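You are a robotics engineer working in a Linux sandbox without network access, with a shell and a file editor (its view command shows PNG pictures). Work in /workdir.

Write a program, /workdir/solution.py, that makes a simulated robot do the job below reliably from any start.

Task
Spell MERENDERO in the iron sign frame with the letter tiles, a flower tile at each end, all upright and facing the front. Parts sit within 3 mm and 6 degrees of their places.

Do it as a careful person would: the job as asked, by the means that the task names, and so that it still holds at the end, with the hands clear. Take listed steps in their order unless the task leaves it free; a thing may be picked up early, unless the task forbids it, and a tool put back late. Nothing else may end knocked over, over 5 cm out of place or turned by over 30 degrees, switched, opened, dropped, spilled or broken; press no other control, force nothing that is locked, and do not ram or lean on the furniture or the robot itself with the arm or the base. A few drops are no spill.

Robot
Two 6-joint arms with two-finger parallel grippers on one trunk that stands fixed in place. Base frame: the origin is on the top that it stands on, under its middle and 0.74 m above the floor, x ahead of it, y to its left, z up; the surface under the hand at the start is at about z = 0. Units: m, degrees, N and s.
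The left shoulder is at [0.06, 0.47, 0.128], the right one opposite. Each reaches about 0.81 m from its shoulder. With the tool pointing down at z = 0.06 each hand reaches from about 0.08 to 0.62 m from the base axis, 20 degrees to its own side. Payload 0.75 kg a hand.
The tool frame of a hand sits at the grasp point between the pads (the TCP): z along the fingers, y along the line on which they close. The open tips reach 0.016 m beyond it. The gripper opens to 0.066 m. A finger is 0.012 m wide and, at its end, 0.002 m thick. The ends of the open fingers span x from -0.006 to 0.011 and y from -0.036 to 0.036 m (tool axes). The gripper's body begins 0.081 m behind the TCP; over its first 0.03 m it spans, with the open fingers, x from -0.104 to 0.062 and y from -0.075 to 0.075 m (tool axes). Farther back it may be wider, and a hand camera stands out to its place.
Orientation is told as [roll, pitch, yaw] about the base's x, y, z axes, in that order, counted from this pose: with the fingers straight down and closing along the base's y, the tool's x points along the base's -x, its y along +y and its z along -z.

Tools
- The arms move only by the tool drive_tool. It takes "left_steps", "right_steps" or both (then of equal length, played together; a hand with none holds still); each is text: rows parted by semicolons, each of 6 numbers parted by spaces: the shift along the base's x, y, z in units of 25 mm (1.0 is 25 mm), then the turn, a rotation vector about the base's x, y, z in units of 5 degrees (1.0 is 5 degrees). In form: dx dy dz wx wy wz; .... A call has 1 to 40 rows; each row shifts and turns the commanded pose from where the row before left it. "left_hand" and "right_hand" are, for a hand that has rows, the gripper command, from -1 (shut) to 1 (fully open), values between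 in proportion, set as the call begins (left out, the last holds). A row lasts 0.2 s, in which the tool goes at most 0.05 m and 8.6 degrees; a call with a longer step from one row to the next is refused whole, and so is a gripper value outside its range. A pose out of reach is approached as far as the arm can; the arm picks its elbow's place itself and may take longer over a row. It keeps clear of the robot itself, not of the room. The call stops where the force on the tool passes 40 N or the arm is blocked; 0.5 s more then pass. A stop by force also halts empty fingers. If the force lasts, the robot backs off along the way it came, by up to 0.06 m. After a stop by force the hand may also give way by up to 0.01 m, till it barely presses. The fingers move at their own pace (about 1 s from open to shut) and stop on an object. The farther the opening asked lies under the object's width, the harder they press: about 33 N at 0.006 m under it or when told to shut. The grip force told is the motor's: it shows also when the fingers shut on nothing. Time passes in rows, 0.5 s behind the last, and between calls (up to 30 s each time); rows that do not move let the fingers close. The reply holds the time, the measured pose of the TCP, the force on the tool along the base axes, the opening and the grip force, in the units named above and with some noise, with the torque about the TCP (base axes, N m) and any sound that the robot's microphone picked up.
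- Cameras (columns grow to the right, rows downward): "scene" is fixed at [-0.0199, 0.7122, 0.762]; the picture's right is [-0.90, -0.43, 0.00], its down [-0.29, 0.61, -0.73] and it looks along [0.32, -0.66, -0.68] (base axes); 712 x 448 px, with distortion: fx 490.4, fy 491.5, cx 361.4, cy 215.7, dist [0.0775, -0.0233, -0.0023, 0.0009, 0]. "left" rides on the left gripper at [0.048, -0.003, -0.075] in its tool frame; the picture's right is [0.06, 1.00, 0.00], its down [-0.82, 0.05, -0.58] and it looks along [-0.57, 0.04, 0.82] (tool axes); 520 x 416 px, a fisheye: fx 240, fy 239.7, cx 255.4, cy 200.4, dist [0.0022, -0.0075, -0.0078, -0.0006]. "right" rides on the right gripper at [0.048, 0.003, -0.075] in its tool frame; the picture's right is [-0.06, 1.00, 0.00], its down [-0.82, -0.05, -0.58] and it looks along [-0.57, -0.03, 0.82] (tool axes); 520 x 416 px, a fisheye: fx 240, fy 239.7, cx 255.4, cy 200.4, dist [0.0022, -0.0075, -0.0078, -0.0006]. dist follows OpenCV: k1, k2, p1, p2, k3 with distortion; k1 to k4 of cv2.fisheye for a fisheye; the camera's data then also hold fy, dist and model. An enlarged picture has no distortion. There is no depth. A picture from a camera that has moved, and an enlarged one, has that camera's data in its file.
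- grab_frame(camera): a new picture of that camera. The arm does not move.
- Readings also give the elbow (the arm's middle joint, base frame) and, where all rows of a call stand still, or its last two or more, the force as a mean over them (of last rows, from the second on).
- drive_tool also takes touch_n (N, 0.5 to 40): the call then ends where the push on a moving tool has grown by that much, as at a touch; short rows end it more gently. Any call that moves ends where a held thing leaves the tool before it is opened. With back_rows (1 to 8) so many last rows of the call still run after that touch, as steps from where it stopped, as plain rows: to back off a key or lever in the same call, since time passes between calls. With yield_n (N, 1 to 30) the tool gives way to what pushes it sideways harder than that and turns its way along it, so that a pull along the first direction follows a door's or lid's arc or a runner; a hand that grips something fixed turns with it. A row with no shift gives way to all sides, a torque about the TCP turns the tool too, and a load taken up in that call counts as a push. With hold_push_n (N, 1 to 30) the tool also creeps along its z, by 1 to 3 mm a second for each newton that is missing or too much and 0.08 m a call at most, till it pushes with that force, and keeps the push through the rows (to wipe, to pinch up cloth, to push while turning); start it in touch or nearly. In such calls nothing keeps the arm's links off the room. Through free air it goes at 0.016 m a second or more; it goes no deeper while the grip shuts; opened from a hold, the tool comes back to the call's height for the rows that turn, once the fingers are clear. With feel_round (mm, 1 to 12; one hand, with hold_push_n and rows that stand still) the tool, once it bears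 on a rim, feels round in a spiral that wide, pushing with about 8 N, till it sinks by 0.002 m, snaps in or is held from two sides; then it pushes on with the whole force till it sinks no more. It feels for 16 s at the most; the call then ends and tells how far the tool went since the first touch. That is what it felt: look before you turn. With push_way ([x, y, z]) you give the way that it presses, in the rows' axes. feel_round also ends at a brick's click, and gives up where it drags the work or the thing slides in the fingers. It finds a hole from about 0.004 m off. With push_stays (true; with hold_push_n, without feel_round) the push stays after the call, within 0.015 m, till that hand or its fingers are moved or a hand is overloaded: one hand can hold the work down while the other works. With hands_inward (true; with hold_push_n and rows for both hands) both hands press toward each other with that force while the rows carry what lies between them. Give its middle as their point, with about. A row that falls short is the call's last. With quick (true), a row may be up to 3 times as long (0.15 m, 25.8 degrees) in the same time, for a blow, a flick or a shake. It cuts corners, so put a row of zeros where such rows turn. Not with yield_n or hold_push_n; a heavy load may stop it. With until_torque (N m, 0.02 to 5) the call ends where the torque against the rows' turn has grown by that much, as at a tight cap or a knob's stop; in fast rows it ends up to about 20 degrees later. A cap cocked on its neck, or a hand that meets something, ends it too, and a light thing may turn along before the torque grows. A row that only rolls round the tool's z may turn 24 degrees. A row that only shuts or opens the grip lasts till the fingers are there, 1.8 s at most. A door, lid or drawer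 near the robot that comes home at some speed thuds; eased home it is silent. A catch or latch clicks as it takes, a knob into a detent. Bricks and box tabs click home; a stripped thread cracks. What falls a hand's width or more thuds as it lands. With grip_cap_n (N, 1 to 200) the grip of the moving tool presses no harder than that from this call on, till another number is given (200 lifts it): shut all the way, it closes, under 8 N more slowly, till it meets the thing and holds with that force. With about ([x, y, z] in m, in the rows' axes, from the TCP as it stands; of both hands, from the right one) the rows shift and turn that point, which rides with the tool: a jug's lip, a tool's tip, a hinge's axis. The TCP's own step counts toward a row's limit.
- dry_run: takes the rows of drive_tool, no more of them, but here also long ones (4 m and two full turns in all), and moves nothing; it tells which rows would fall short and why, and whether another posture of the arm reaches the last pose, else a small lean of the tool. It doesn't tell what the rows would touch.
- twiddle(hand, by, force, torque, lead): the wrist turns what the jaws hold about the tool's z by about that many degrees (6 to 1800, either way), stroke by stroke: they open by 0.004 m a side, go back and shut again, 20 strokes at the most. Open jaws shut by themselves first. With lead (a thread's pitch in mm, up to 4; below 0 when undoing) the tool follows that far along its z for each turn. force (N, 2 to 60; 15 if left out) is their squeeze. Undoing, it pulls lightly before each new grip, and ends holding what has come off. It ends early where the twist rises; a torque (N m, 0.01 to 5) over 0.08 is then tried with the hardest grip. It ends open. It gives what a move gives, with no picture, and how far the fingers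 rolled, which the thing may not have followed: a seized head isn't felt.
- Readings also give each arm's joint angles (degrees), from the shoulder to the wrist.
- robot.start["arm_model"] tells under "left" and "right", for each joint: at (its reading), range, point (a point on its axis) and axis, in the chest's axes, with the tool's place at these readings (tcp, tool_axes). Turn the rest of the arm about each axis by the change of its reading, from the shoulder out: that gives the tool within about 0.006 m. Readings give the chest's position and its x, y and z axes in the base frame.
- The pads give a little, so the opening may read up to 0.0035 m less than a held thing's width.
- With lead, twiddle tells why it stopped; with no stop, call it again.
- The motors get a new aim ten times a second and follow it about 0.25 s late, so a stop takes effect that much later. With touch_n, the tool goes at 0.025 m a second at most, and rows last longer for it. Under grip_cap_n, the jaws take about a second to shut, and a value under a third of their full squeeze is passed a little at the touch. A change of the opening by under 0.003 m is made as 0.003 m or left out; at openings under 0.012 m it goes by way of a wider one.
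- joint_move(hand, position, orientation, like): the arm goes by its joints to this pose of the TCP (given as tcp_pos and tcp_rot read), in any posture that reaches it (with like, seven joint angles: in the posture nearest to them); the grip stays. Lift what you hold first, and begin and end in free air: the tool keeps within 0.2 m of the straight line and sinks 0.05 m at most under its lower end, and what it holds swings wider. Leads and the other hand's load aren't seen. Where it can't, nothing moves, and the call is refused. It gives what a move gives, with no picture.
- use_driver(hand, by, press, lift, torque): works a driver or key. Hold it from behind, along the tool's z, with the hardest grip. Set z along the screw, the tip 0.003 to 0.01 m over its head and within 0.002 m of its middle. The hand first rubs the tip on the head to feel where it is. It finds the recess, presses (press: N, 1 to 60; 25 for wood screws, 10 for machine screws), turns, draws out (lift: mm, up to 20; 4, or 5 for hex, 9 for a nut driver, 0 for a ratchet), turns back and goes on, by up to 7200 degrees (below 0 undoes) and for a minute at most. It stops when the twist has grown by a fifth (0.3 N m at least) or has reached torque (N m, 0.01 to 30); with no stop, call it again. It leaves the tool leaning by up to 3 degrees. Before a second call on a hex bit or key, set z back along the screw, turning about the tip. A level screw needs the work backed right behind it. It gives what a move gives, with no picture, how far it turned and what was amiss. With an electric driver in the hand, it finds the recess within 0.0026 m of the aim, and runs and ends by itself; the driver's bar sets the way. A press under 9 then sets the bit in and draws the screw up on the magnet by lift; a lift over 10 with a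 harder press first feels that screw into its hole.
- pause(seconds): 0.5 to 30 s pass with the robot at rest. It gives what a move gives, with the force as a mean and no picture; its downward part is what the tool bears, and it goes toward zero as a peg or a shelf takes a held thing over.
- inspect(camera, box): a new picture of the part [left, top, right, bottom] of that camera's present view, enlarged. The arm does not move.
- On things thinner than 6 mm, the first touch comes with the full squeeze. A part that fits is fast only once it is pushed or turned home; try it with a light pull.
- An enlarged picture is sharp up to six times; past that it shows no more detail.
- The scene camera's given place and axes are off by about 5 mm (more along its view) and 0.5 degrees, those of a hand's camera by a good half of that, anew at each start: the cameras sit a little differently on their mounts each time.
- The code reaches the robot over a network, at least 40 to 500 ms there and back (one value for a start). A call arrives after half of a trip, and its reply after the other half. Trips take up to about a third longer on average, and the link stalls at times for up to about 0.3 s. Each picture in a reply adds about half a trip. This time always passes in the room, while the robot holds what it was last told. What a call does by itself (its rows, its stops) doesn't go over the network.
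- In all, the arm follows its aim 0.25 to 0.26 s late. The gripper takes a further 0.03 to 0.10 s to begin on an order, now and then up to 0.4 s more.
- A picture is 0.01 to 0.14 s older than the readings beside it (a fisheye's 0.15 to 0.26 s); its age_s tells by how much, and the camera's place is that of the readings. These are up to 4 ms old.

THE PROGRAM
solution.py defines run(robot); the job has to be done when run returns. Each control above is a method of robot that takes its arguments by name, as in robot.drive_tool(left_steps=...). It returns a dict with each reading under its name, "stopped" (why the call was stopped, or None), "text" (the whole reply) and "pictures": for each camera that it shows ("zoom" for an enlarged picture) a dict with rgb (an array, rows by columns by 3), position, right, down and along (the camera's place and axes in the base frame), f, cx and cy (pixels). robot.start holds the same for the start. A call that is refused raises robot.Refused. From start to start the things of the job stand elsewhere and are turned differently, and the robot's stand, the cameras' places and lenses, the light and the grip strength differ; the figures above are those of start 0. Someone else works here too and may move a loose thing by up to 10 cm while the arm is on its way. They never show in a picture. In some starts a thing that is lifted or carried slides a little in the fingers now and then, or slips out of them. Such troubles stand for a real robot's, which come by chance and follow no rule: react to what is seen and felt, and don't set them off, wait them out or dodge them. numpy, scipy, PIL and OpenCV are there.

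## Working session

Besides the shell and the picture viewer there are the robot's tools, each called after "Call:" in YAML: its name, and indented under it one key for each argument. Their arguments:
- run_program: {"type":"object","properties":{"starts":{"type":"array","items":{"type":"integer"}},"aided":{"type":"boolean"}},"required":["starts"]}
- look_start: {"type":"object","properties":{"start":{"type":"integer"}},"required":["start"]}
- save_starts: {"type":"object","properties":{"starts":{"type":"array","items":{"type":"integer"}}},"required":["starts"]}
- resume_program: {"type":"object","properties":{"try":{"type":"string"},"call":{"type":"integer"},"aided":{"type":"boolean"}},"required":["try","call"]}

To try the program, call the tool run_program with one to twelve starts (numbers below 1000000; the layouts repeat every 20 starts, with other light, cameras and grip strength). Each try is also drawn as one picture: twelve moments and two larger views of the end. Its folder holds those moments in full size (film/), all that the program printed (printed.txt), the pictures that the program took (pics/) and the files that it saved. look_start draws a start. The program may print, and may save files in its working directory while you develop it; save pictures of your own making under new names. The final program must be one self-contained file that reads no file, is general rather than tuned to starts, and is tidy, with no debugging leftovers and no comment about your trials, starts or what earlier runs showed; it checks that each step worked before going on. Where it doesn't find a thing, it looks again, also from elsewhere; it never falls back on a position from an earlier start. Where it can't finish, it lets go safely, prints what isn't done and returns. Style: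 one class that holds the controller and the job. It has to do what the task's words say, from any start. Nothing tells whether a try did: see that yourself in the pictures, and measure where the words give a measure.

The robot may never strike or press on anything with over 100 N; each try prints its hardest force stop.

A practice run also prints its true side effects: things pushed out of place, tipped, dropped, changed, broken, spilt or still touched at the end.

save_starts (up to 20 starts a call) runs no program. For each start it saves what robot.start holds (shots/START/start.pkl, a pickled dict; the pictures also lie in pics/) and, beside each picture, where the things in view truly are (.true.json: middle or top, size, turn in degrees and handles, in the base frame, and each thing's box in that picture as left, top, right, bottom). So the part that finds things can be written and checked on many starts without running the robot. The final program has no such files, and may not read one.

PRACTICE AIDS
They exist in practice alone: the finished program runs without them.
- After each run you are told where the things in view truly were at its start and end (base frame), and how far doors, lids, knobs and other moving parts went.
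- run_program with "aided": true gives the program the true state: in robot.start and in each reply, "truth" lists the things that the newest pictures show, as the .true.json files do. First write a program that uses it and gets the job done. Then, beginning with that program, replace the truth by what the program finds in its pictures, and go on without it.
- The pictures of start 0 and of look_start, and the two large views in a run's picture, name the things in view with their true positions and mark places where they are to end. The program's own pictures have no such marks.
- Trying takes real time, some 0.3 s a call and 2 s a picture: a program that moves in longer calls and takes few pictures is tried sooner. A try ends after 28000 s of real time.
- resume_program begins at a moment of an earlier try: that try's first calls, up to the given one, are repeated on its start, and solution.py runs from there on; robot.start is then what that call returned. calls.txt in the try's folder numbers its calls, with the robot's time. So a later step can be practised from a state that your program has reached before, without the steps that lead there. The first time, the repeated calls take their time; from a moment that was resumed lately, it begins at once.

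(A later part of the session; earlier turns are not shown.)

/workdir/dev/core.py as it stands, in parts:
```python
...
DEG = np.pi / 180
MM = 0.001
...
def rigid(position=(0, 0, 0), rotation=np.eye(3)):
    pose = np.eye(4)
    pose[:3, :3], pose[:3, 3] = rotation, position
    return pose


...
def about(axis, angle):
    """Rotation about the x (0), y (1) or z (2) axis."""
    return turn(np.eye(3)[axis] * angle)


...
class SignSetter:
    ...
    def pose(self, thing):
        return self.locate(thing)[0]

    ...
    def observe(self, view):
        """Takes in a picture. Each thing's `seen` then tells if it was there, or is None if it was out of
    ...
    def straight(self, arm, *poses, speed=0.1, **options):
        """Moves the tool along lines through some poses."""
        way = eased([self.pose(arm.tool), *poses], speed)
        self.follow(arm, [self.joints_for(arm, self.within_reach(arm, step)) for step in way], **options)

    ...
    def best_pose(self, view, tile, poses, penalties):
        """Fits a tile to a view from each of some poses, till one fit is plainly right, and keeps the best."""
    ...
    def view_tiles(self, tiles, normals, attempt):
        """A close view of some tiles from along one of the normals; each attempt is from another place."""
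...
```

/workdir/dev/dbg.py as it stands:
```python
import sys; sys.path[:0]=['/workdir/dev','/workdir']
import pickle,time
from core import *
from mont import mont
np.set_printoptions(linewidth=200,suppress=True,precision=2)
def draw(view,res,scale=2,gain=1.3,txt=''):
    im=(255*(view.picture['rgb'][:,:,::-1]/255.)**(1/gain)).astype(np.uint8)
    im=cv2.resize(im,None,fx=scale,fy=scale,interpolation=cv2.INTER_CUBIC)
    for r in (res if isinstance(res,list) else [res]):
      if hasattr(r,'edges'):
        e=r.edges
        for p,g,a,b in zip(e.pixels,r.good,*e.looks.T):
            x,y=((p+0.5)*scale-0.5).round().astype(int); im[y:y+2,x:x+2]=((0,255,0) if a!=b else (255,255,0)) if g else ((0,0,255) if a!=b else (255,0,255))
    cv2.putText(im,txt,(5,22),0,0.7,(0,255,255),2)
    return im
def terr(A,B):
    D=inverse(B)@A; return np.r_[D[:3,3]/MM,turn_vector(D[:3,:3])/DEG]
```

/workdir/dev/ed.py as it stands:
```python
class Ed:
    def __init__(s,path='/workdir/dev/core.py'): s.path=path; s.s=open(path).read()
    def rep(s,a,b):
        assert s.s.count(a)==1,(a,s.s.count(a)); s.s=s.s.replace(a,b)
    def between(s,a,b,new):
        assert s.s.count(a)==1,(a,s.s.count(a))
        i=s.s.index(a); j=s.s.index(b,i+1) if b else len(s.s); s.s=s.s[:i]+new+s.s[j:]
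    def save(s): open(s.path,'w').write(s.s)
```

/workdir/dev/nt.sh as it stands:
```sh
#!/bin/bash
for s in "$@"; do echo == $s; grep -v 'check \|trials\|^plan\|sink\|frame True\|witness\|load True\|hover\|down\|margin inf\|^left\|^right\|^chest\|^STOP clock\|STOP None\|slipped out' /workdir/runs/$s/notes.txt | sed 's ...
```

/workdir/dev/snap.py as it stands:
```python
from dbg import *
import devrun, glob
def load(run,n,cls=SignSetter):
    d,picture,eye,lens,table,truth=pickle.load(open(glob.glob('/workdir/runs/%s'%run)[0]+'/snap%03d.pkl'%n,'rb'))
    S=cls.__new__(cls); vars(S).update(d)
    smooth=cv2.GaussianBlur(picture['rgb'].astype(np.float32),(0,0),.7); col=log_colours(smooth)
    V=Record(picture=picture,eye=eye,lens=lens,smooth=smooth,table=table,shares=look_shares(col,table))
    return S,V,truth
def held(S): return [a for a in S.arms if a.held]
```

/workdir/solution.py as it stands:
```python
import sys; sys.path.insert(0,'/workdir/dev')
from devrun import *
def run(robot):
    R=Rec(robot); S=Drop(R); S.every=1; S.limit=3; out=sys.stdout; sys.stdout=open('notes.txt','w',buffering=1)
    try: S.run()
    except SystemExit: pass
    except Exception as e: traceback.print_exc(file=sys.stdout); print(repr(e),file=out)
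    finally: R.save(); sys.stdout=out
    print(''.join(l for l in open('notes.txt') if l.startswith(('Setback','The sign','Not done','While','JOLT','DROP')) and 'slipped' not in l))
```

View /workdir/pics/a.png

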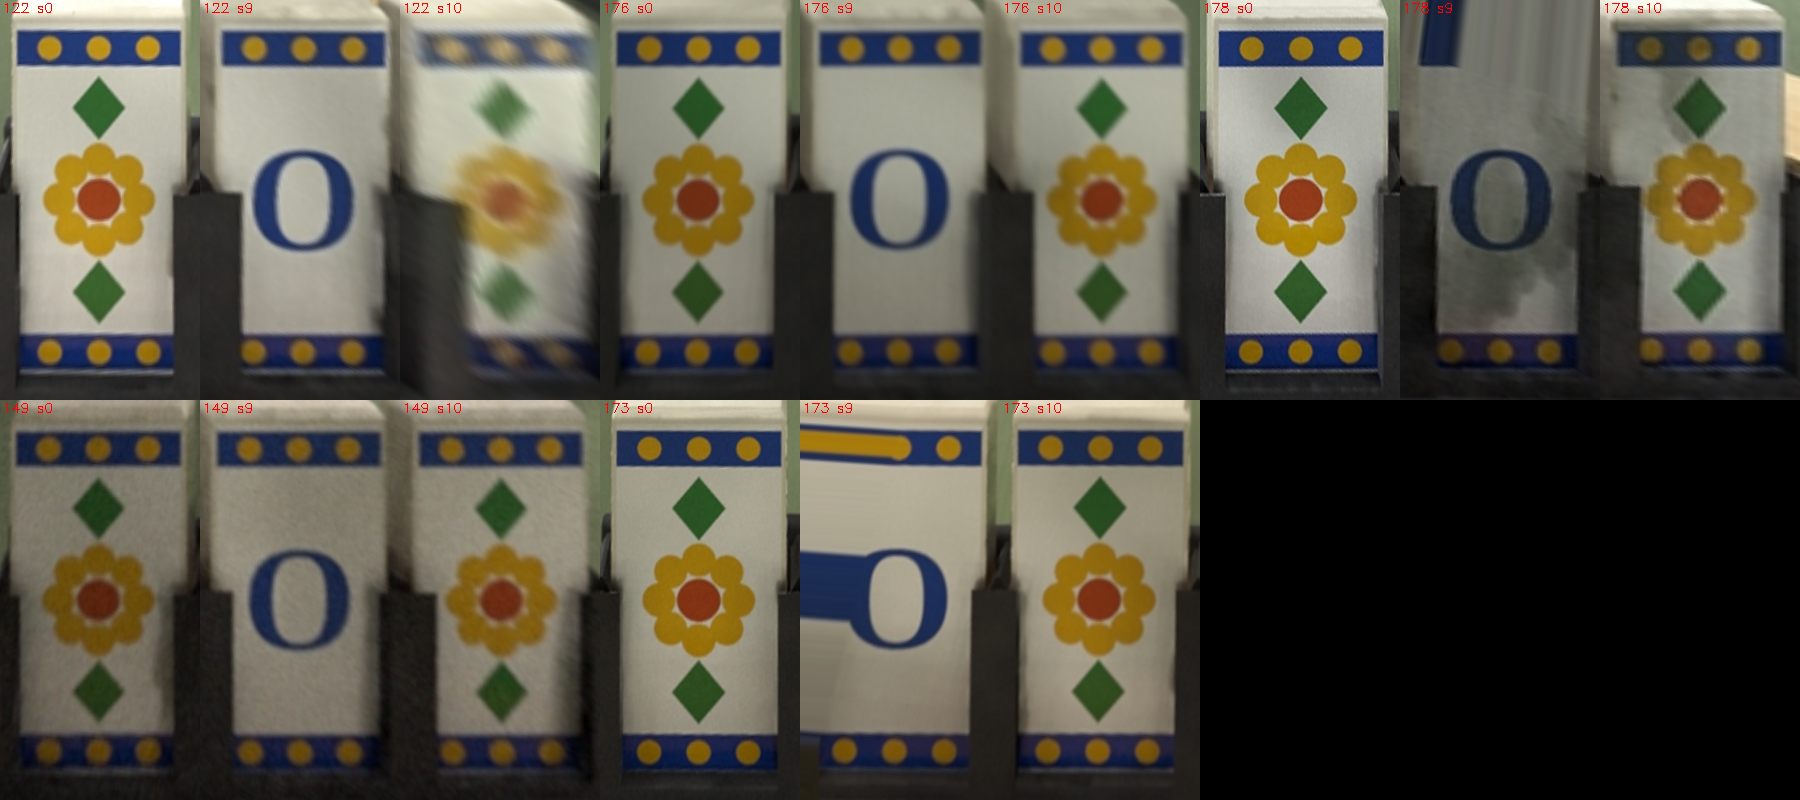

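```bash
cd /workdir; dev/nt.sh 021_start185 | grep -v "cost\|seated True\| again " | cut -c1-125 | awk '!/TRUE stray/ || !s[$0]++' | head -90; echo; grep -B4 -A1 "^STOP" runs/021_start154/notes.txt runs/021_start122/notes.txt | grep -v "trials\|^--" | cut -d/ -f3- | cut -c1-150 | grep -v "None$" | head -60
```

```text
== 021_start185
c12/2 margin 35.99999999999997 
c20/8 MOVE N 5 left [36] True 
DROP N at [0.27 0.05 0.2 ]
   TRUE stray [0.253, 0.146, 0.004] 90 177.0
c70/26 stray 3 True 0.92 [259.53 146.63   5.31] [-0.06 -1.    0.07] 
c83/32 identify True 1.0 1.0 - [-0.    1.   -0.01] TRUE-est [-3.08  6.36 -0.14] tilt 90
c83/32 MOVE None None left [50] False 
c105/38 stood True 0.96 1.0 TRUE-est [-2.57  7.06  0.01] tilt 90
c110/40 identify True 0.99 1.0 - [-0.  1. -0.] TRUE-est [-2.82  7.4  -0.05] tilt 90
c110/40 MOVE None None right [17] False 
c133/46 stood True 1.0 1.0 
c138/48 identify True 1.0 1.0 [ 0.53  0.29  0.52  0.92  0.45 -0.62 -0.57] [-0. -0. -1.] 
c138/48 MOVE N 5 left [47] False 
c160/54 stood True 0.98 1.0 TRUE-est [-3.67  4.89  0.02] tilt 90
c160/54 MOVE N 5 right [51] True 
c188/62 MOVE D 6 right [2] True 
DROP D at [ 0.22 -0.41  0.18]
   TRUE stray [0.182, -0.398, 0.016] 109 -100.0
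   TRUE stray [0.203, -0.366, 0.041] 14 -90.0
c255/88 stray 3 False 0.31 [ 200.18 -385.48   39.63] [-0.27  0.96 -0.1 ] 
c275/99 stray 3 False 0.37 [ 207.96 -384.74   31.7 ] [-0.19  0.95  0.23] 
c295/110 stray 3 False 0.39 [ 208.32 -380.29   40.4 ] [ 0.09 -0.98 -0.19] 
c303/114 MOVE E 7 left [36] True 
DROP E at [0.28 0.05 0.18]
   TRUE stray [0.301, 0.133, 0.026] 90 151.0
c357/134 stray 3 False 0.41 [ 207.87 -385.04   40.25] [-0.3   0.93 -0.22] 
c378/145 stray 3 True 0.96 [307.41 133.22  28.78] [-0.06  1.   -0.04] 
c391/151 identify True 1.0 1.0 - [-0.07  1.    0.02] TRUE-est [-3.63  5.17 -1.04] tilt 90
c403/158 stray 3 True 0.54 [ 210.48 -381.86   30.37] [-0.34 -0.93  0.15] 
c423/169 stray 3 False 0.31 [ 204.36 -383.95   35.41] [-0.05 -0.98 -0.17] 
c468/191 MOVE R 8 left [36] True 
c496/199 MOVE O 9 left [2] True 
c523/207 MOVE E 4 right [2] True 
c553/215 MOVE * 10 left [2] True 
c580/223 MOVE R 3 right [2] True 
c608/231 MOVE M 1 right [2] True 
c634/239 MOVE * 0 left [36] False 
c656/245 stood True 0.99 1.0 TRUE-est [-3.07  4.97  0.5 ] tilt 0
c656/245 MOVE * 0 right [2] True 
Setback: some tiles were not found, or could not be brought to their slots.
c725/271 stray 3 False 0.31 [ 204.46 -383.1    36.08] [-0.36 -0.92  0.16] 
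c745/282 stray 3 False 0.44 [ 206.74 -380.63   36.3 ] [ 0.   -1.   -0.03] 
c789/305 stray 3 True 0.56 [ 207.54 -381.32   30.17] [0.09 0.98 0.15] 
c809/316 stray 3 False 0.47 [ 205.1  -380.81   24.78] [-0.33 -0.95 -0.01] 
c817/320 drag 0 False [334.24 110.57  26.05] [-38.3   32.14   0.  ] 
c817/320 drag 0.005 True [307.31 133.18  30.56] [-38.3   32.14   0.  ] 
c838/328 stray 3 True 0.94 [302.54 136.89  24.57] [-0.11 -0.99 -0.05] 
c852/334 identify True 1.0 1.0 - [0.01 1.   0.02] TRUE-est [-3.37  4.98 -0.63] tilt 90
Setback: some tiles were not found, or could not be brought to their slots.
c892/352 stray 3 False 0.24 [ 197.71 -381.     36.45] [-0.1  -0.89 -0.44] 
c912/363 stray 3 False 0.46 [ 207.69 -386.29   33.06] [-0.98 -0.12 -0.13] 
c944/380 stray 3 False 0.43 [ 209.86 -383.05   37.28] [-0.27  0.91 -0.31] 
c964/390 drag 0 False [333.9  126.47  25.64] [-46.98  17.1    0.  ] 
c964/390 drag 0.005 True [303.97 137.36  30.62] [-46.98  17.1    0.  ] 
c983/398 stray 3 True 0.96 [303.06 136.24  27.68] [ 0. -1. -0.] 
c995/404 identify True 0.99 1.0 - [-0.06  1.    0.01] TRUE-est [-3.44  5.32 -0.29] tilt 90
Setback: some tiles were not found, or could not be brought to their slots.
c1036/422 stray 3 False 0.38 [ 208.45 -381.53   37.74] [-0.28 -0.96  0.04] 
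c1056/433 stray 3 True 0.86 [ 211.41 -378.74   38.08] [-0.97 -0.23  0.01] 
c1088/450 stray 3 True 0.58 [ 211.03 -383.81   35.89] [-0.19 -0.94  0.28] 
c1096/454 drag 0 False [345.98 136.29  26.76] [-50.   0.   0.] 
c1096/454 drag 0.005 True [303.26 136.29  30.34] [-50.   0.   0.] 
c1117/462 stray 3 True 0.85 [301.32 135.76  30.46] [-0.98  0.07  0.2 ] 
Setback: some tiles were not found, or could not be brought to their slots.
   TRUE stray [0.296, 0.135, 0.026] 90 154.0
c1168/484 stray 3 False 0.3 [ 206.28 -379.84   40.23] [-0.08  0.94 -0.34] 
c1189/495 stray 3 True 1.0 [301.15 134.85  30.99] [ 0.02 -1.   -0.1 ] 
c1202/501 identify True 0.99 0.98 - [0.05 1.   0.05] TRUE-est [-3.23  4.82 -1.98] tilt 90
c1250/526 stray 3 False 0.31 [ 203.53 -381.82   41.44] [-0.36  0.89 -0.28] 
c1270/536 drag 0 False [330.75 124.71  26.8 ] [-46.98  17.1    0.  ] 
c1270/536 drag 0.005 True [301.93 135.2   31.33] [-46.98  17.1    0.  ] 
c1291/544 stray 2 True 1.0 [302.22 133.9   26.03] [-0.08 -1.    0.03] 
c1303/550 identify True 0.87 0.48 - [0.03 1.   0.06] TRUE-est [-3.85  4.62 -1.62] tilt 90
c1307/552 identify True 0.83 0.96 - [0.03 1.   0.06] TRUE-est [-3.85  4.63 -1.53] tilt 90
Setback: some tiles were not found, or could not be brought to their slots.
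c1348/570 stray 3 False 0.41 [ 205.31 -381.71   35.65] [-0.04 -0.97 -0.25] 
c1392/593 stray 3 False 0.3 [ 203.48 -383.9    36.03] [-0.07  0.96 -0.29] 
c1412/604 stray 3 False 0.27 [ 200.72 -379.42   39.61] [ 0.27 -0.94 -0.22] 
c1420/608 drag 0 False [330.12 124.28  27.76] [-46.98  17.1    0.  ] 
c1420/608 drag 0.005 True [301.79 134.59  31.28] [-46.98  17.1    0.  ] 
c1439/616 stray 3 True 0.96 [284.21 140.5   17.59] [-0.6  -0.8  -0.09] 
c1451/622 identify True 0.99 0.99 - [-0.6   0.8   0.01] TRUE-est [-3.72  4.81 -0.82] tilt 90
Setback: some tiles were not found, or could not be brought to their slots.
c1491/640 stray 3 False 0.28 [ 203.33 -382.89   32.6 ] [0.28 0.96 0.05] 
c1511/651 stray 3 False 0.29 [ 208.45 -380.43   39.12] [-0.3   0.88 -0.36] 
c1531/662 stray 3 False 0.26 [ 204.43 -382.93   39.26] [-0.06  0.98 -0.2 ] 
c1551/673 stray 3 False 0.49 [ 194.97 -388.16   39.64] [-0.14  0.99  0.08] 
c1571/683 drag 0 False [305.98 104.13  23.39] [-25.   43.3   0. ] 
c1571/683 drag 0.005 True [284.91 140.64  19.96] [-25.   43.3   0. ] 

notes.txt-c13/2 margin 114.0 
notes.txt-plan 0.3s
notes.txt-c21/8 MOVE N 5 left [3] True 
notes.txt-DROP N at [0.22 0.26 0.19]
notes.txt-Setback: the left arm stopped: a tile slipped out of its fingers.
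notes.txt-c215/77 seated True 0.97 1.0 [-0.14  0.3   0.27] TRUE-est [-0.17  2.14  0.42] tilt 0 rel [0.22 2.25 0.24] esttilt [ 0.01 -0.25]
notes.txt-plan 3.4s
notes.txt-c215/77 MOVE M 1 right [4] False 
notes.txt-DROP M at [ 0.21 -0.41  0.16]
notes.txt-Setback: the right arm stopped: a tile slipped out of its fingers.
notes.txt-c348/140 again [False, True, False] 0.17 [ 214.9  -447.47   45.12] [-0.96 -0.27  0.04] 
notes.txt-plan 0.3s
notes.txt-c348/140 MOVE R 3 left [2] True 
notes.txt-DROP R at [ 0.17 -0.03  0.18]
notes.txt-Setback: the left arm stopped: a tile slipped out of its fingers.
notes.txt-c486/203 identify True 0.89 1.0 [0. 0. 0. 0. 0. 0. 0.] [-0.79 -0.2   0.58] TRUE-est [-1.3   2.59 -1.  ] tilt 55 rel [-0.42  2.63 -0.64] estt
notes.txt-c490/205 identify True 0.88 1.0 [0.75 0.33 0.49 0.53 0.46 0.52 0.66] [-0.79 -0.2   0.57] TRUE-est [-1.28  2.59 -0.95] tilt 55 rel [-0.38  2.
notes.txt-plan 3.4s
notes.txt-c530/223 MOVE M 1 right [2] False 
notes.txt:STOP stopped in row 4 (right hand): the force on the tool passed its limit at 54 N (the readings are from after the stop); the commanded pos
notes.txt-Setback: the right arm stopped: stopped in row 4 (right hand): the force on the tool passed its limit at 54 N (the readings are from after t
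notes.txt-c984/389 stray 3 True 0.99 [94.61 53.45  7.24] [-0.04 -1.    0.05] 
notes.txt-c994/393 again [True, True, False] 0.48 [94.44 53.87  3.96] [ 0.   -1.    0.01] 
notes.txt-plan 0.3s
notes.txt-c994/393 drag 0 True [ 194.53 -502.1    36.62] [ 8.68 49.24  0.  ] 
notes.txt:STOP stopped in row 10 (right hand): the force on the tool passed its limit at 40 N (the readings are from after the stop); the commanded po
notes.txt-Setback: the right arm stopped: stopped in row 10 (right hand): the force on the tool passed its limit at 40 N (the readings are from after 
notes.txt-c1399/568 identify True 0.98 0.96 [ 0.87  0.16  0.48  0.53  0.39 -0.51 -0.38] [-1. -0.  0.] TRUE-est [-1.08  2.7   0.21] tilt 90 rel [0.01 2
notes.txt-plan 0.4s
notes.txt-plan 0.4s
notes.txt-c1399/568 drag 0 True [ 183.34 -464.89   46.37] [25.  43.3  0. ] 
notes.txt-Setback: the right arm stopped: out of reach.
notes.txt-c1469/594 check [('E', True, np.float64(0.93), np.float64(1.0)), ('*', True, np.float64(0.97), np.float64(1.0)), ('R', True, np.float64(0.83
notes.txt-c1473/596 check [('*', True, np.float64(0.97), np.float64(1.0)), ('O', True, np.float64(1.0), np.float64(1.0)), ('E', True, np.float64(0.86)
notes.txt-plan 3.9s
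notes.txt-c1473/596 MOVE M 1 right [34] False 
notes.txt-Setback: the right arm stopped: out of reach.
notes.txt-c1493/601 check [('E', True, np.float64(0.95), np.float64(0.92)), ('*', True, np.float64(0.92), np.float64(0.9)), ('R', True, np.float64(0.7
notes.txt-c1497/603 check [('*', True, np.float64(1.0), np.float64(1.0)), ('O', True, np.float64(1.0), np.float64(1.0)), ('E', True, np.float64(0.95),
notes.txt-plan 3.5s
notes.txt-c1497/603 MOVE M 1 right [34] False 
notes.txt-Setback: the right arm stopped: out of reach.
notes.txt-c1521/610 check [('*', True, np.float64(1.0), np.float64(1.0)), ('O', True, np.float64(1.0), np.float64(1.0)), ('E', True, np.float64(0.76),
notes.txt-c1525/612 check [('D', True, np.float64(0.78), np.float64(1.0))] 
notes.txt-plan 3.7s
notes.txt-c1525/612 MOVE M 1 right [34] False 
notes.txt-Setback: the right arm stopped: out of reach.
notes.txt-c12/2 margin 73.00000000000001 
notes.txt-plan 0.5s
notes.txt-c20/8 MOVE M 1 right [38] True 
notes.txt-DROP M at [0.27 0.07 0.21]
notes.txt-Setback: the right arm stopped: a tile slipped out of its fingers.
notes.txt-c192/70 seated True 0.98 1.0 [ 0.08 -0.13  0.02] TRUE-est [-0.48  0.46  0.55] tilt 0 rel [0.5  1.05 0.48] esttilt [0.11 0.4 ]
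notes.txt-plan 0.2s
notes.txt-c192/70 MOVE * 10 left [5] True 
notes.txt-DROP * at [ 0.14 -0.18  0.17]
notes.txt-Setback: the left arm stopped: a tile slipped out of its fingers.
notes.txt-c353/128 seated True 1.0 1.0 [0.1  0.01 0.08] TRUE-est [-1.16  1.02 -0.08] tilt 0 rel [0.22 0.16 0.42] esttilt [-0.3  -0.23]
notes.txt-plan 0.8s
notes.txt-c353/128 MOVE O 9 left [4] True 
```

View /workdir/runs/021_start185/film.png

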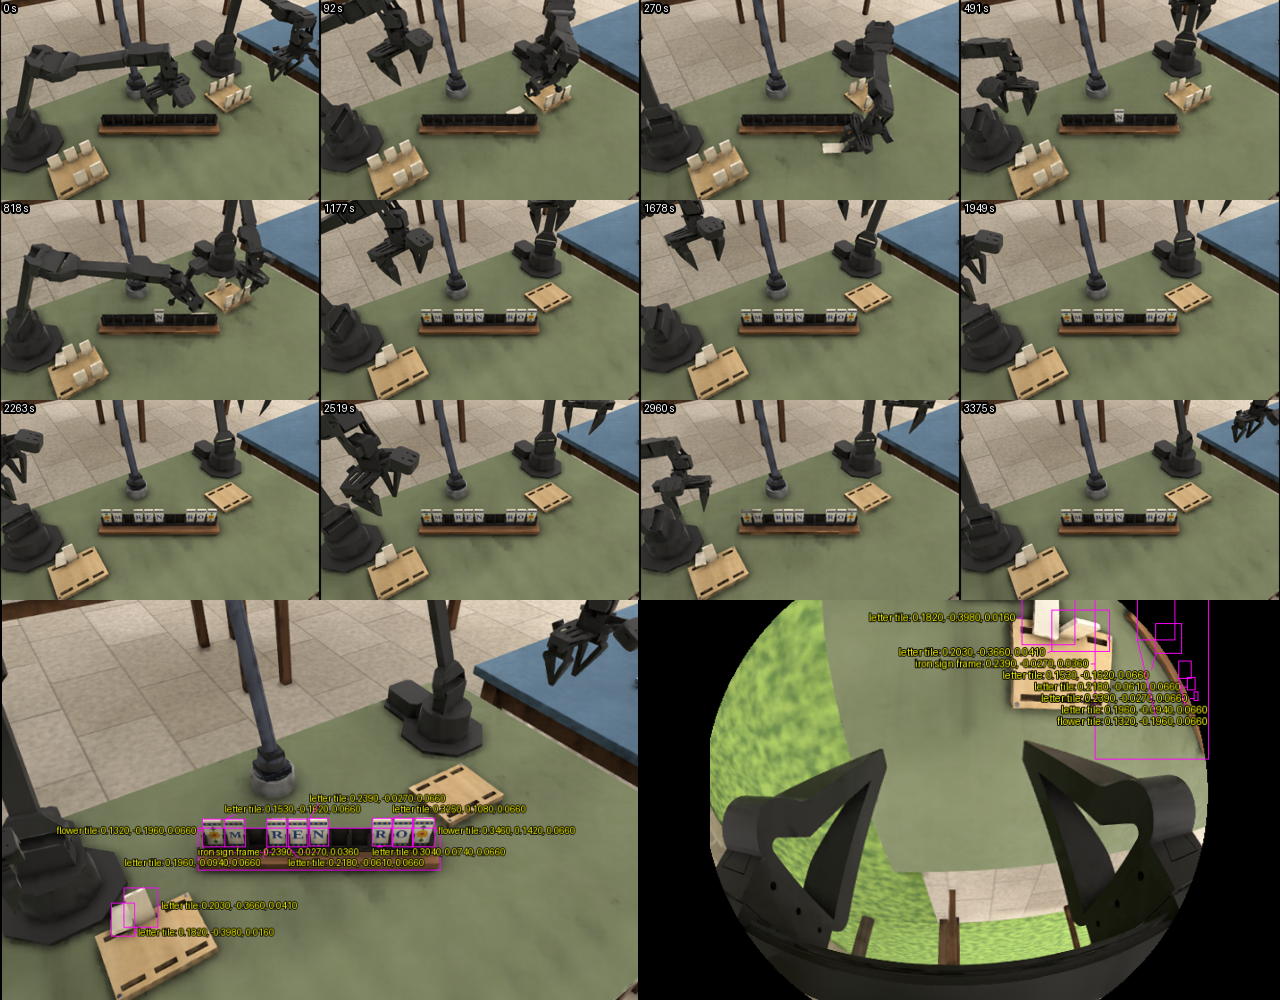

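```bash
cd /workdir/dev; cat > t41.py <<'EOF'
from snap import *
for run in ['021_start154','021_start122']:
    L=pickle.load(open('/workdir/runs/%s/log.pkl'%run,'rb'))
    for k,(name,a,r) in enumerate(L):
        ks=[x for x in r if 'as far as' in x]
        if ks or r.get('stopped') and 'force' in r['stopped']:
            side='left' if 'left_steps' in a else 'right'
            print(run,k,name,len(a.get(side+'_steps','').split(';')),[(x[:150],str(r[x])[:200]) for x in ks],r['stopped'] and r['stopped'][:60])
            print('   from',L[k-1][2].get(side+'_tcp_pos'),L[k-1][2].get(side+'_joint angles'),'to',r[side+'_tcp_pos'],r[side+'_tcp_rot'],r[side+'_joint angles'])
EOF
python3 t41.py; grep -n "out of reach" -B7 ../runs/021_start122/notes.txt | cut -c1-130
```

```text
021_start154 534 drive_tool 4 [] stopped in row 4 (right hand): the force on the tool passed 
   from None None to [0.2333, -0.4602, 0.0753] [-16.1, 44.9, -106.8] [-36.1, -5.8, 0.0, 143.5, 34.0, 79.9, 46.3]
021_start154 1000 drive_tool 10 [] stopped in row 10 (right hand): the force on the tool passed
   from [0.2034, -0.4975, 0.0529] [-13.1, -32.2, 0.0, 154.7, 1.9, 57.0, -13.5] to [0.2139, -0.4701, 0.0576] [-1.6, -1.6, -2.5] [2.2, -31.6, 0.0, 153.3, -2.0, 56.9, 5.7]
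021_start154 1400 drive_tool 23 [('right hand out of reach, approached as far as the arm can', "row 23 (row 23: the arm would meet the robot's body; short by 0.004 m and 0.0 degrees)")] None
   from None None to [0.1876, -0.4595, 0.1064] [-2.4, -19.9, 150.4] [-9.3, -27.7, 0.0, 142.8, 9.1, 82.9, -161.9]
021_start154 1477 drive_tool 4 [('right hand out of reach, approached as far as the arm can', "row 3 (row 3: the arm would meet the robot's body; short by 0.004 m and 0.0 degrees)")] None
   from None None to [0.2219, -0.3973, 0.061] [-0.3, -56.3, 92.7] [-29.0, -3.4, 0.0, 153.2, 47.4, 74.8, -153.8]
021_start154 1501 drive_tool 4 [('right hand out of reach, approached as far as the arm can', "row 3 (row 3: the arm would meet the robot's body; short by 0.006 m and 0.0 degrees)")] None
   from None None to [0.2219, -0.3986, 0.0606] [-0.5, -56.1, 92.6] [-29.4, -3.5, 0.0, 153.2, 47.2, 74.7, -153.8]
021_start154 1529 drive_tool 4 [('right hand out of reach, approached as far as the arm can', "row 3 (row 3: the arm would meet the robot's body; short by 0.006 m and 0.0 degrees)")] None
   from None None to [0.2223, -0.3993, 0.0617] [-0.6, -55.9, 93.1] [-29.2, -3.7, 0.0, 152.8, 46.9, 74.9, -153.6]
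021_start122 505 drive_tool 39 [('left hand out of reach, approached as far as the arm can', "row 39 (row 39: the arm would meet the robot's body; short by 0.011 m and 1.0 degrees)")] None
   from [0.3412, 0.2541, 0.0425] [48.0, 20.9, 0.0, 102.9, -19.5, 76.6, 136.2] to [0.1556, -0.1237, 0.2074] [-1.1, 56.3, 166.8] [96.8, 49.1, 0.0, 33.6, -56.0, 89.8, -99.7]
134-c483/188 trials [1.2] 
135-c483/189 stray 2 True 1.0 [354.51 284.23   4.65] [ 0.19  0.98 -0.04] 
136-c491/193 again [True, True, True] 1.0 [351.27 284.02   4.09] [ 0.    1.   -0.01] 
137-c495/195 identify True 1.0 1.0 [0.42 0.3  0.46 0.38 0.79 0.93 0.5 ] [-0. -1.  0.] TRUE-est [-0.24  0.09 -0.05] tilt 90 rel [-0
138-plan 6.1s
139-c495/195 MOVE O 9 left [25] True 
140-STOP None
141:Setback: the left arm stopped: out of reach.
```

```bash
cd /workdir/dev; cp core.py core_bak9.py; cat > e19.py <<'EOF'
from ed import Ed
e=Ed()
e.rep('''UPENDED = rigid(rotation=about(1, np.pi))
''','''UPENDED = rigid(rotation=about(1, np.pi))
ASKEW = [rigid((0, -7 * MM * way, -abs(way) * MM), about(0, 14 * DEG * way)) for way in (0, 1, -1)]  # play in a rack
''')
e.rep('''                self.view_tiles(near, [pose[:3, 1], -pose[:3, 1]], attempt)
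''','''                view = self.view_tiles(near, [pose[:3, 1], -pose[:3, 1]], attempt)
                if not tile.confirmed and tile.parent and tile.parent.kind == "rack":
                    self.best_pose(view, tile, [pose @ lean for lean in ASKEW], (0, 0.1, 0.1))
                    self.observe(view)
''')
e.rep('''        self.straight(arm, self.pose(tile) @ grasp.tool)
''','''        self.straight(arm, self.pose(tile) @ grasp.tool, speed=0.1 if tile.parent else 0.05)
''')
e.save()
EOF
python3 e19.py; grep -n "check .*False" ../runs/021_start185/notes.txt ../runs/020_start172/notes.txt ../runs/020_start154/notes.txt ../runs/020_start122/notes.txt | sed 's/np.float64//g' | cut -c1-170 | head -24
```

```text
../runs/021_start185/notes.txt:62:c220/70 check [('M', True, (0.98), (1.0)), ('E', False, (0.2), (0.34)), ('R', True, (1.0), (1.0)), ('E', True, (0.99), (1.0))] 
../runs/021_start185/notes.txt:63:c224/72 check [('E', False, (0.38), (0.07))] 
../runs/021_start185/notes.txt:64:c228/74 check [('E', False, (0.29), (0.07))] 
../runs/021_start185/notes.txt:65:c232/76 check [('E', False, (0.21), (0.34))] 
../runs/020_start172/notes.txt:50:c165/54 check [('E', True, (0.92), (1.0)), ('D', True, (1.0), (1.0)), ('R', False, (0.1), (0.21)), ('E', True, (0.8), (1.0))] 
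../runs/020_start172/notes.txt:51:c169/56 check [('R', False, (0.36), (0.05))] 
../runs/020_start172/notes.txt:52:c173/58 check [('R', False, (0.13), (0.1))] 
../runs/020_start172/notes.txt:53:c177/60 check [('R', False, (0.35), (0.24))] 
../runs/020_start172/notes.txt:85:c342/139 check [('*', False, (0.4), (0.11))] 
../runs/020_start172/notes.txt:86:c346/141 check [('*', False, (0.09), (0.11))] 
../runs/020_start172/notes.txt:87:c350/143 check [('*', False, (0.22), (0.06))] 
../runs/020_start154/notes.txt:8:c56/18 check [('O', True, (1.0), (1.0)), ('E', True, (1.0), (1.0)), ('R', False, (0.45), (1.0)), ('*', False, (0.17), (0.19)), ('*', True
../runs/020_start154/notes.txt:9:c60/20 check [('R', True, (0.83), (0.97)), ('*', False, (0.19), (0.16))] 
../runs/020_start154/notes.txt:10:c64/22 check [('*', False, (0.22), (0.08))] 
../runs/020_start154/notes.txt:11:c68/24 check [('*', False, (0.07), (0.06))] 
../runs/020_start154/notes.txt:12:c72/26 check [('*', False, (0.4), (0.24))] 
../runs/020_start122/notes.txt:107:c404/163 check [('N', True, (0.88), (1.0)), ('E', True, (0.98), (1.0)), ('R', True, (0.92), (1.0)), ('*', False, (0.09), (0.13))] 
../runs/020_start122/notes.txt:108:c408/165 check [('*', True, (0.55), (0.26)), ('O', False, (0.27), (0.32))] 
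../runs/020_start122/notes.txt:109:c412/167 check [('*', False, (0.09), (0.08)), ('O', False, (0.04), (0.11))] 
../runs/020_start122/notes.txt:110:c416/169 check [('*', False, (0.08), (0.08)), ('O', False, (0.04), (0.12))] 
../runs/020_start122/notes.txt:114:c433/177 check [('O', False, (0.3), (0.32))] 
../runs/020_start122/notes.txt:115:c437/179 check [('O', False, (0.08), (0.1))] 
../runs/020_start122/notes.txt:116:c441/181 check [('O', False, (0.32), (0.25))] 
```

```bash
cd /workdir/dev; cat > t42.py <<'EOF'
from snap import *
for run,ns,letter in [('021_start185',(72,74,76),'E'),('020_start172',(56,58,60),'R'),('020_start172',(139,141,143),'*'),('020_start154',(22,24,26),'*'),('020_start122',(165,167,169),'*')]:
  for n in ns:
    S,V,T=load(run,n); S.observe(V)
    for tile in S.tiles:
        if tile.letter==letter and tile.parent and tile.parent.kind=='rack' and tile.seen is not None and not tile.confirmed:
            P=S.pose(tile); S.best_pose(V,tile,[P@l for l in ASKEW],(0,.1,.1)); S.observe(V)
            print(run,n,letter,tile.confirmed,round(tile.match,2),round(tile.ends,2),(S.pose(tile)[:3,3]/MM).round(),S.pose(tile)[2,:3].round(2))
EOF
python3 t42.py
```

```text
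021_start185 72 E True 0.86 1.0 [ 211. -366.   40.] [0.   0.25 0.97]
021_start185 74 E True 1.0 1.0 [ 211. -366.   40.] [0.   0.25 0.97]
021_start185 76 E True 0.97 1.0 [ 211. -366.   40.] [0.   0.24 0.97]
020_start172 58 R True 0.9 1.0 [ 323. -408.   41.] [ 0.01 -0.24  0.97]
020_start172 60 R True 0.98 1.0 [ 323. -408.   41.] [ 0.01 -0.24  0.97]
020_start172 139 * True 0.72 0.99 [315. 231.  41.] [ 0.01 -0.24  0.97]
020_start172 141 * True 0.84 0.72 [315. 231.  41.] [ 0.01 -0.24  0.97]
020_start172 143 * True 1.0 1.0 [315. 231.  41.] [ 0.   -0.24  0.97]
020_start154 22 * True 0.68 0.56 [319. 222.  41.] [ 0.01 -0.24  0.97]
020_start154 24 * True 0.77 0.94 [318. 222.  41.] [ 0.   -0.24  0.97]
020_start154 26 * True 0.96 1.0 [319. 223.  41.] [ 0.01 -0.24  0.97]
020_start122 165 * False 0.57 0.25 [310. 322.  41.] [ 0.   -0.01  1.  ]
020_start122 167 * True 1.0 1.0 [316. 322.  40.] [ 0.   -0.25  0.97]
020_start122 169 * True 0.98 1.0 [316. 322.  40.] [ 0.   -0.25  0.97]
```

```bash
cd /workdir/dev; python3 build.py; cd ..; grep -n "note\|# dev\|truth\|open(\|pickle\|print(" solution.py; python3 -c "import solution; print('ok')"; ls runs | sed 's/.*start//' | sort -n | uniq | tr '\n' ' '
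```

```text
1885 lines
987:    def face_print(self, view, pose, scene):
1379:        face, clear, sharpness = self.face_print(view, pose, self.scene())
1673:    def way_into_open(self, tile):
1698:        pose, shift = self.pose(tile), self.way_into_open(tile)
1862:                print(f"While clearing up, {setback}.")
1874:                print(f"Setback: {setback}.")
1880:        print("The sign is complete." if done else f"Not done: {missing or 'the last check of the sign'}.")
ok
0 1 2 3 4 5 6 8 9 10 11 12 100 101 103 104 105 107 113 114 115 116 117 118 120 122 125 128 129 131 141 143 144 146 147 149 150 154 159 161 168 172 173 176 178 185 1000 1001 1002 1003 1004 1005 1006 1007 1008 1014 1017 1019 
```

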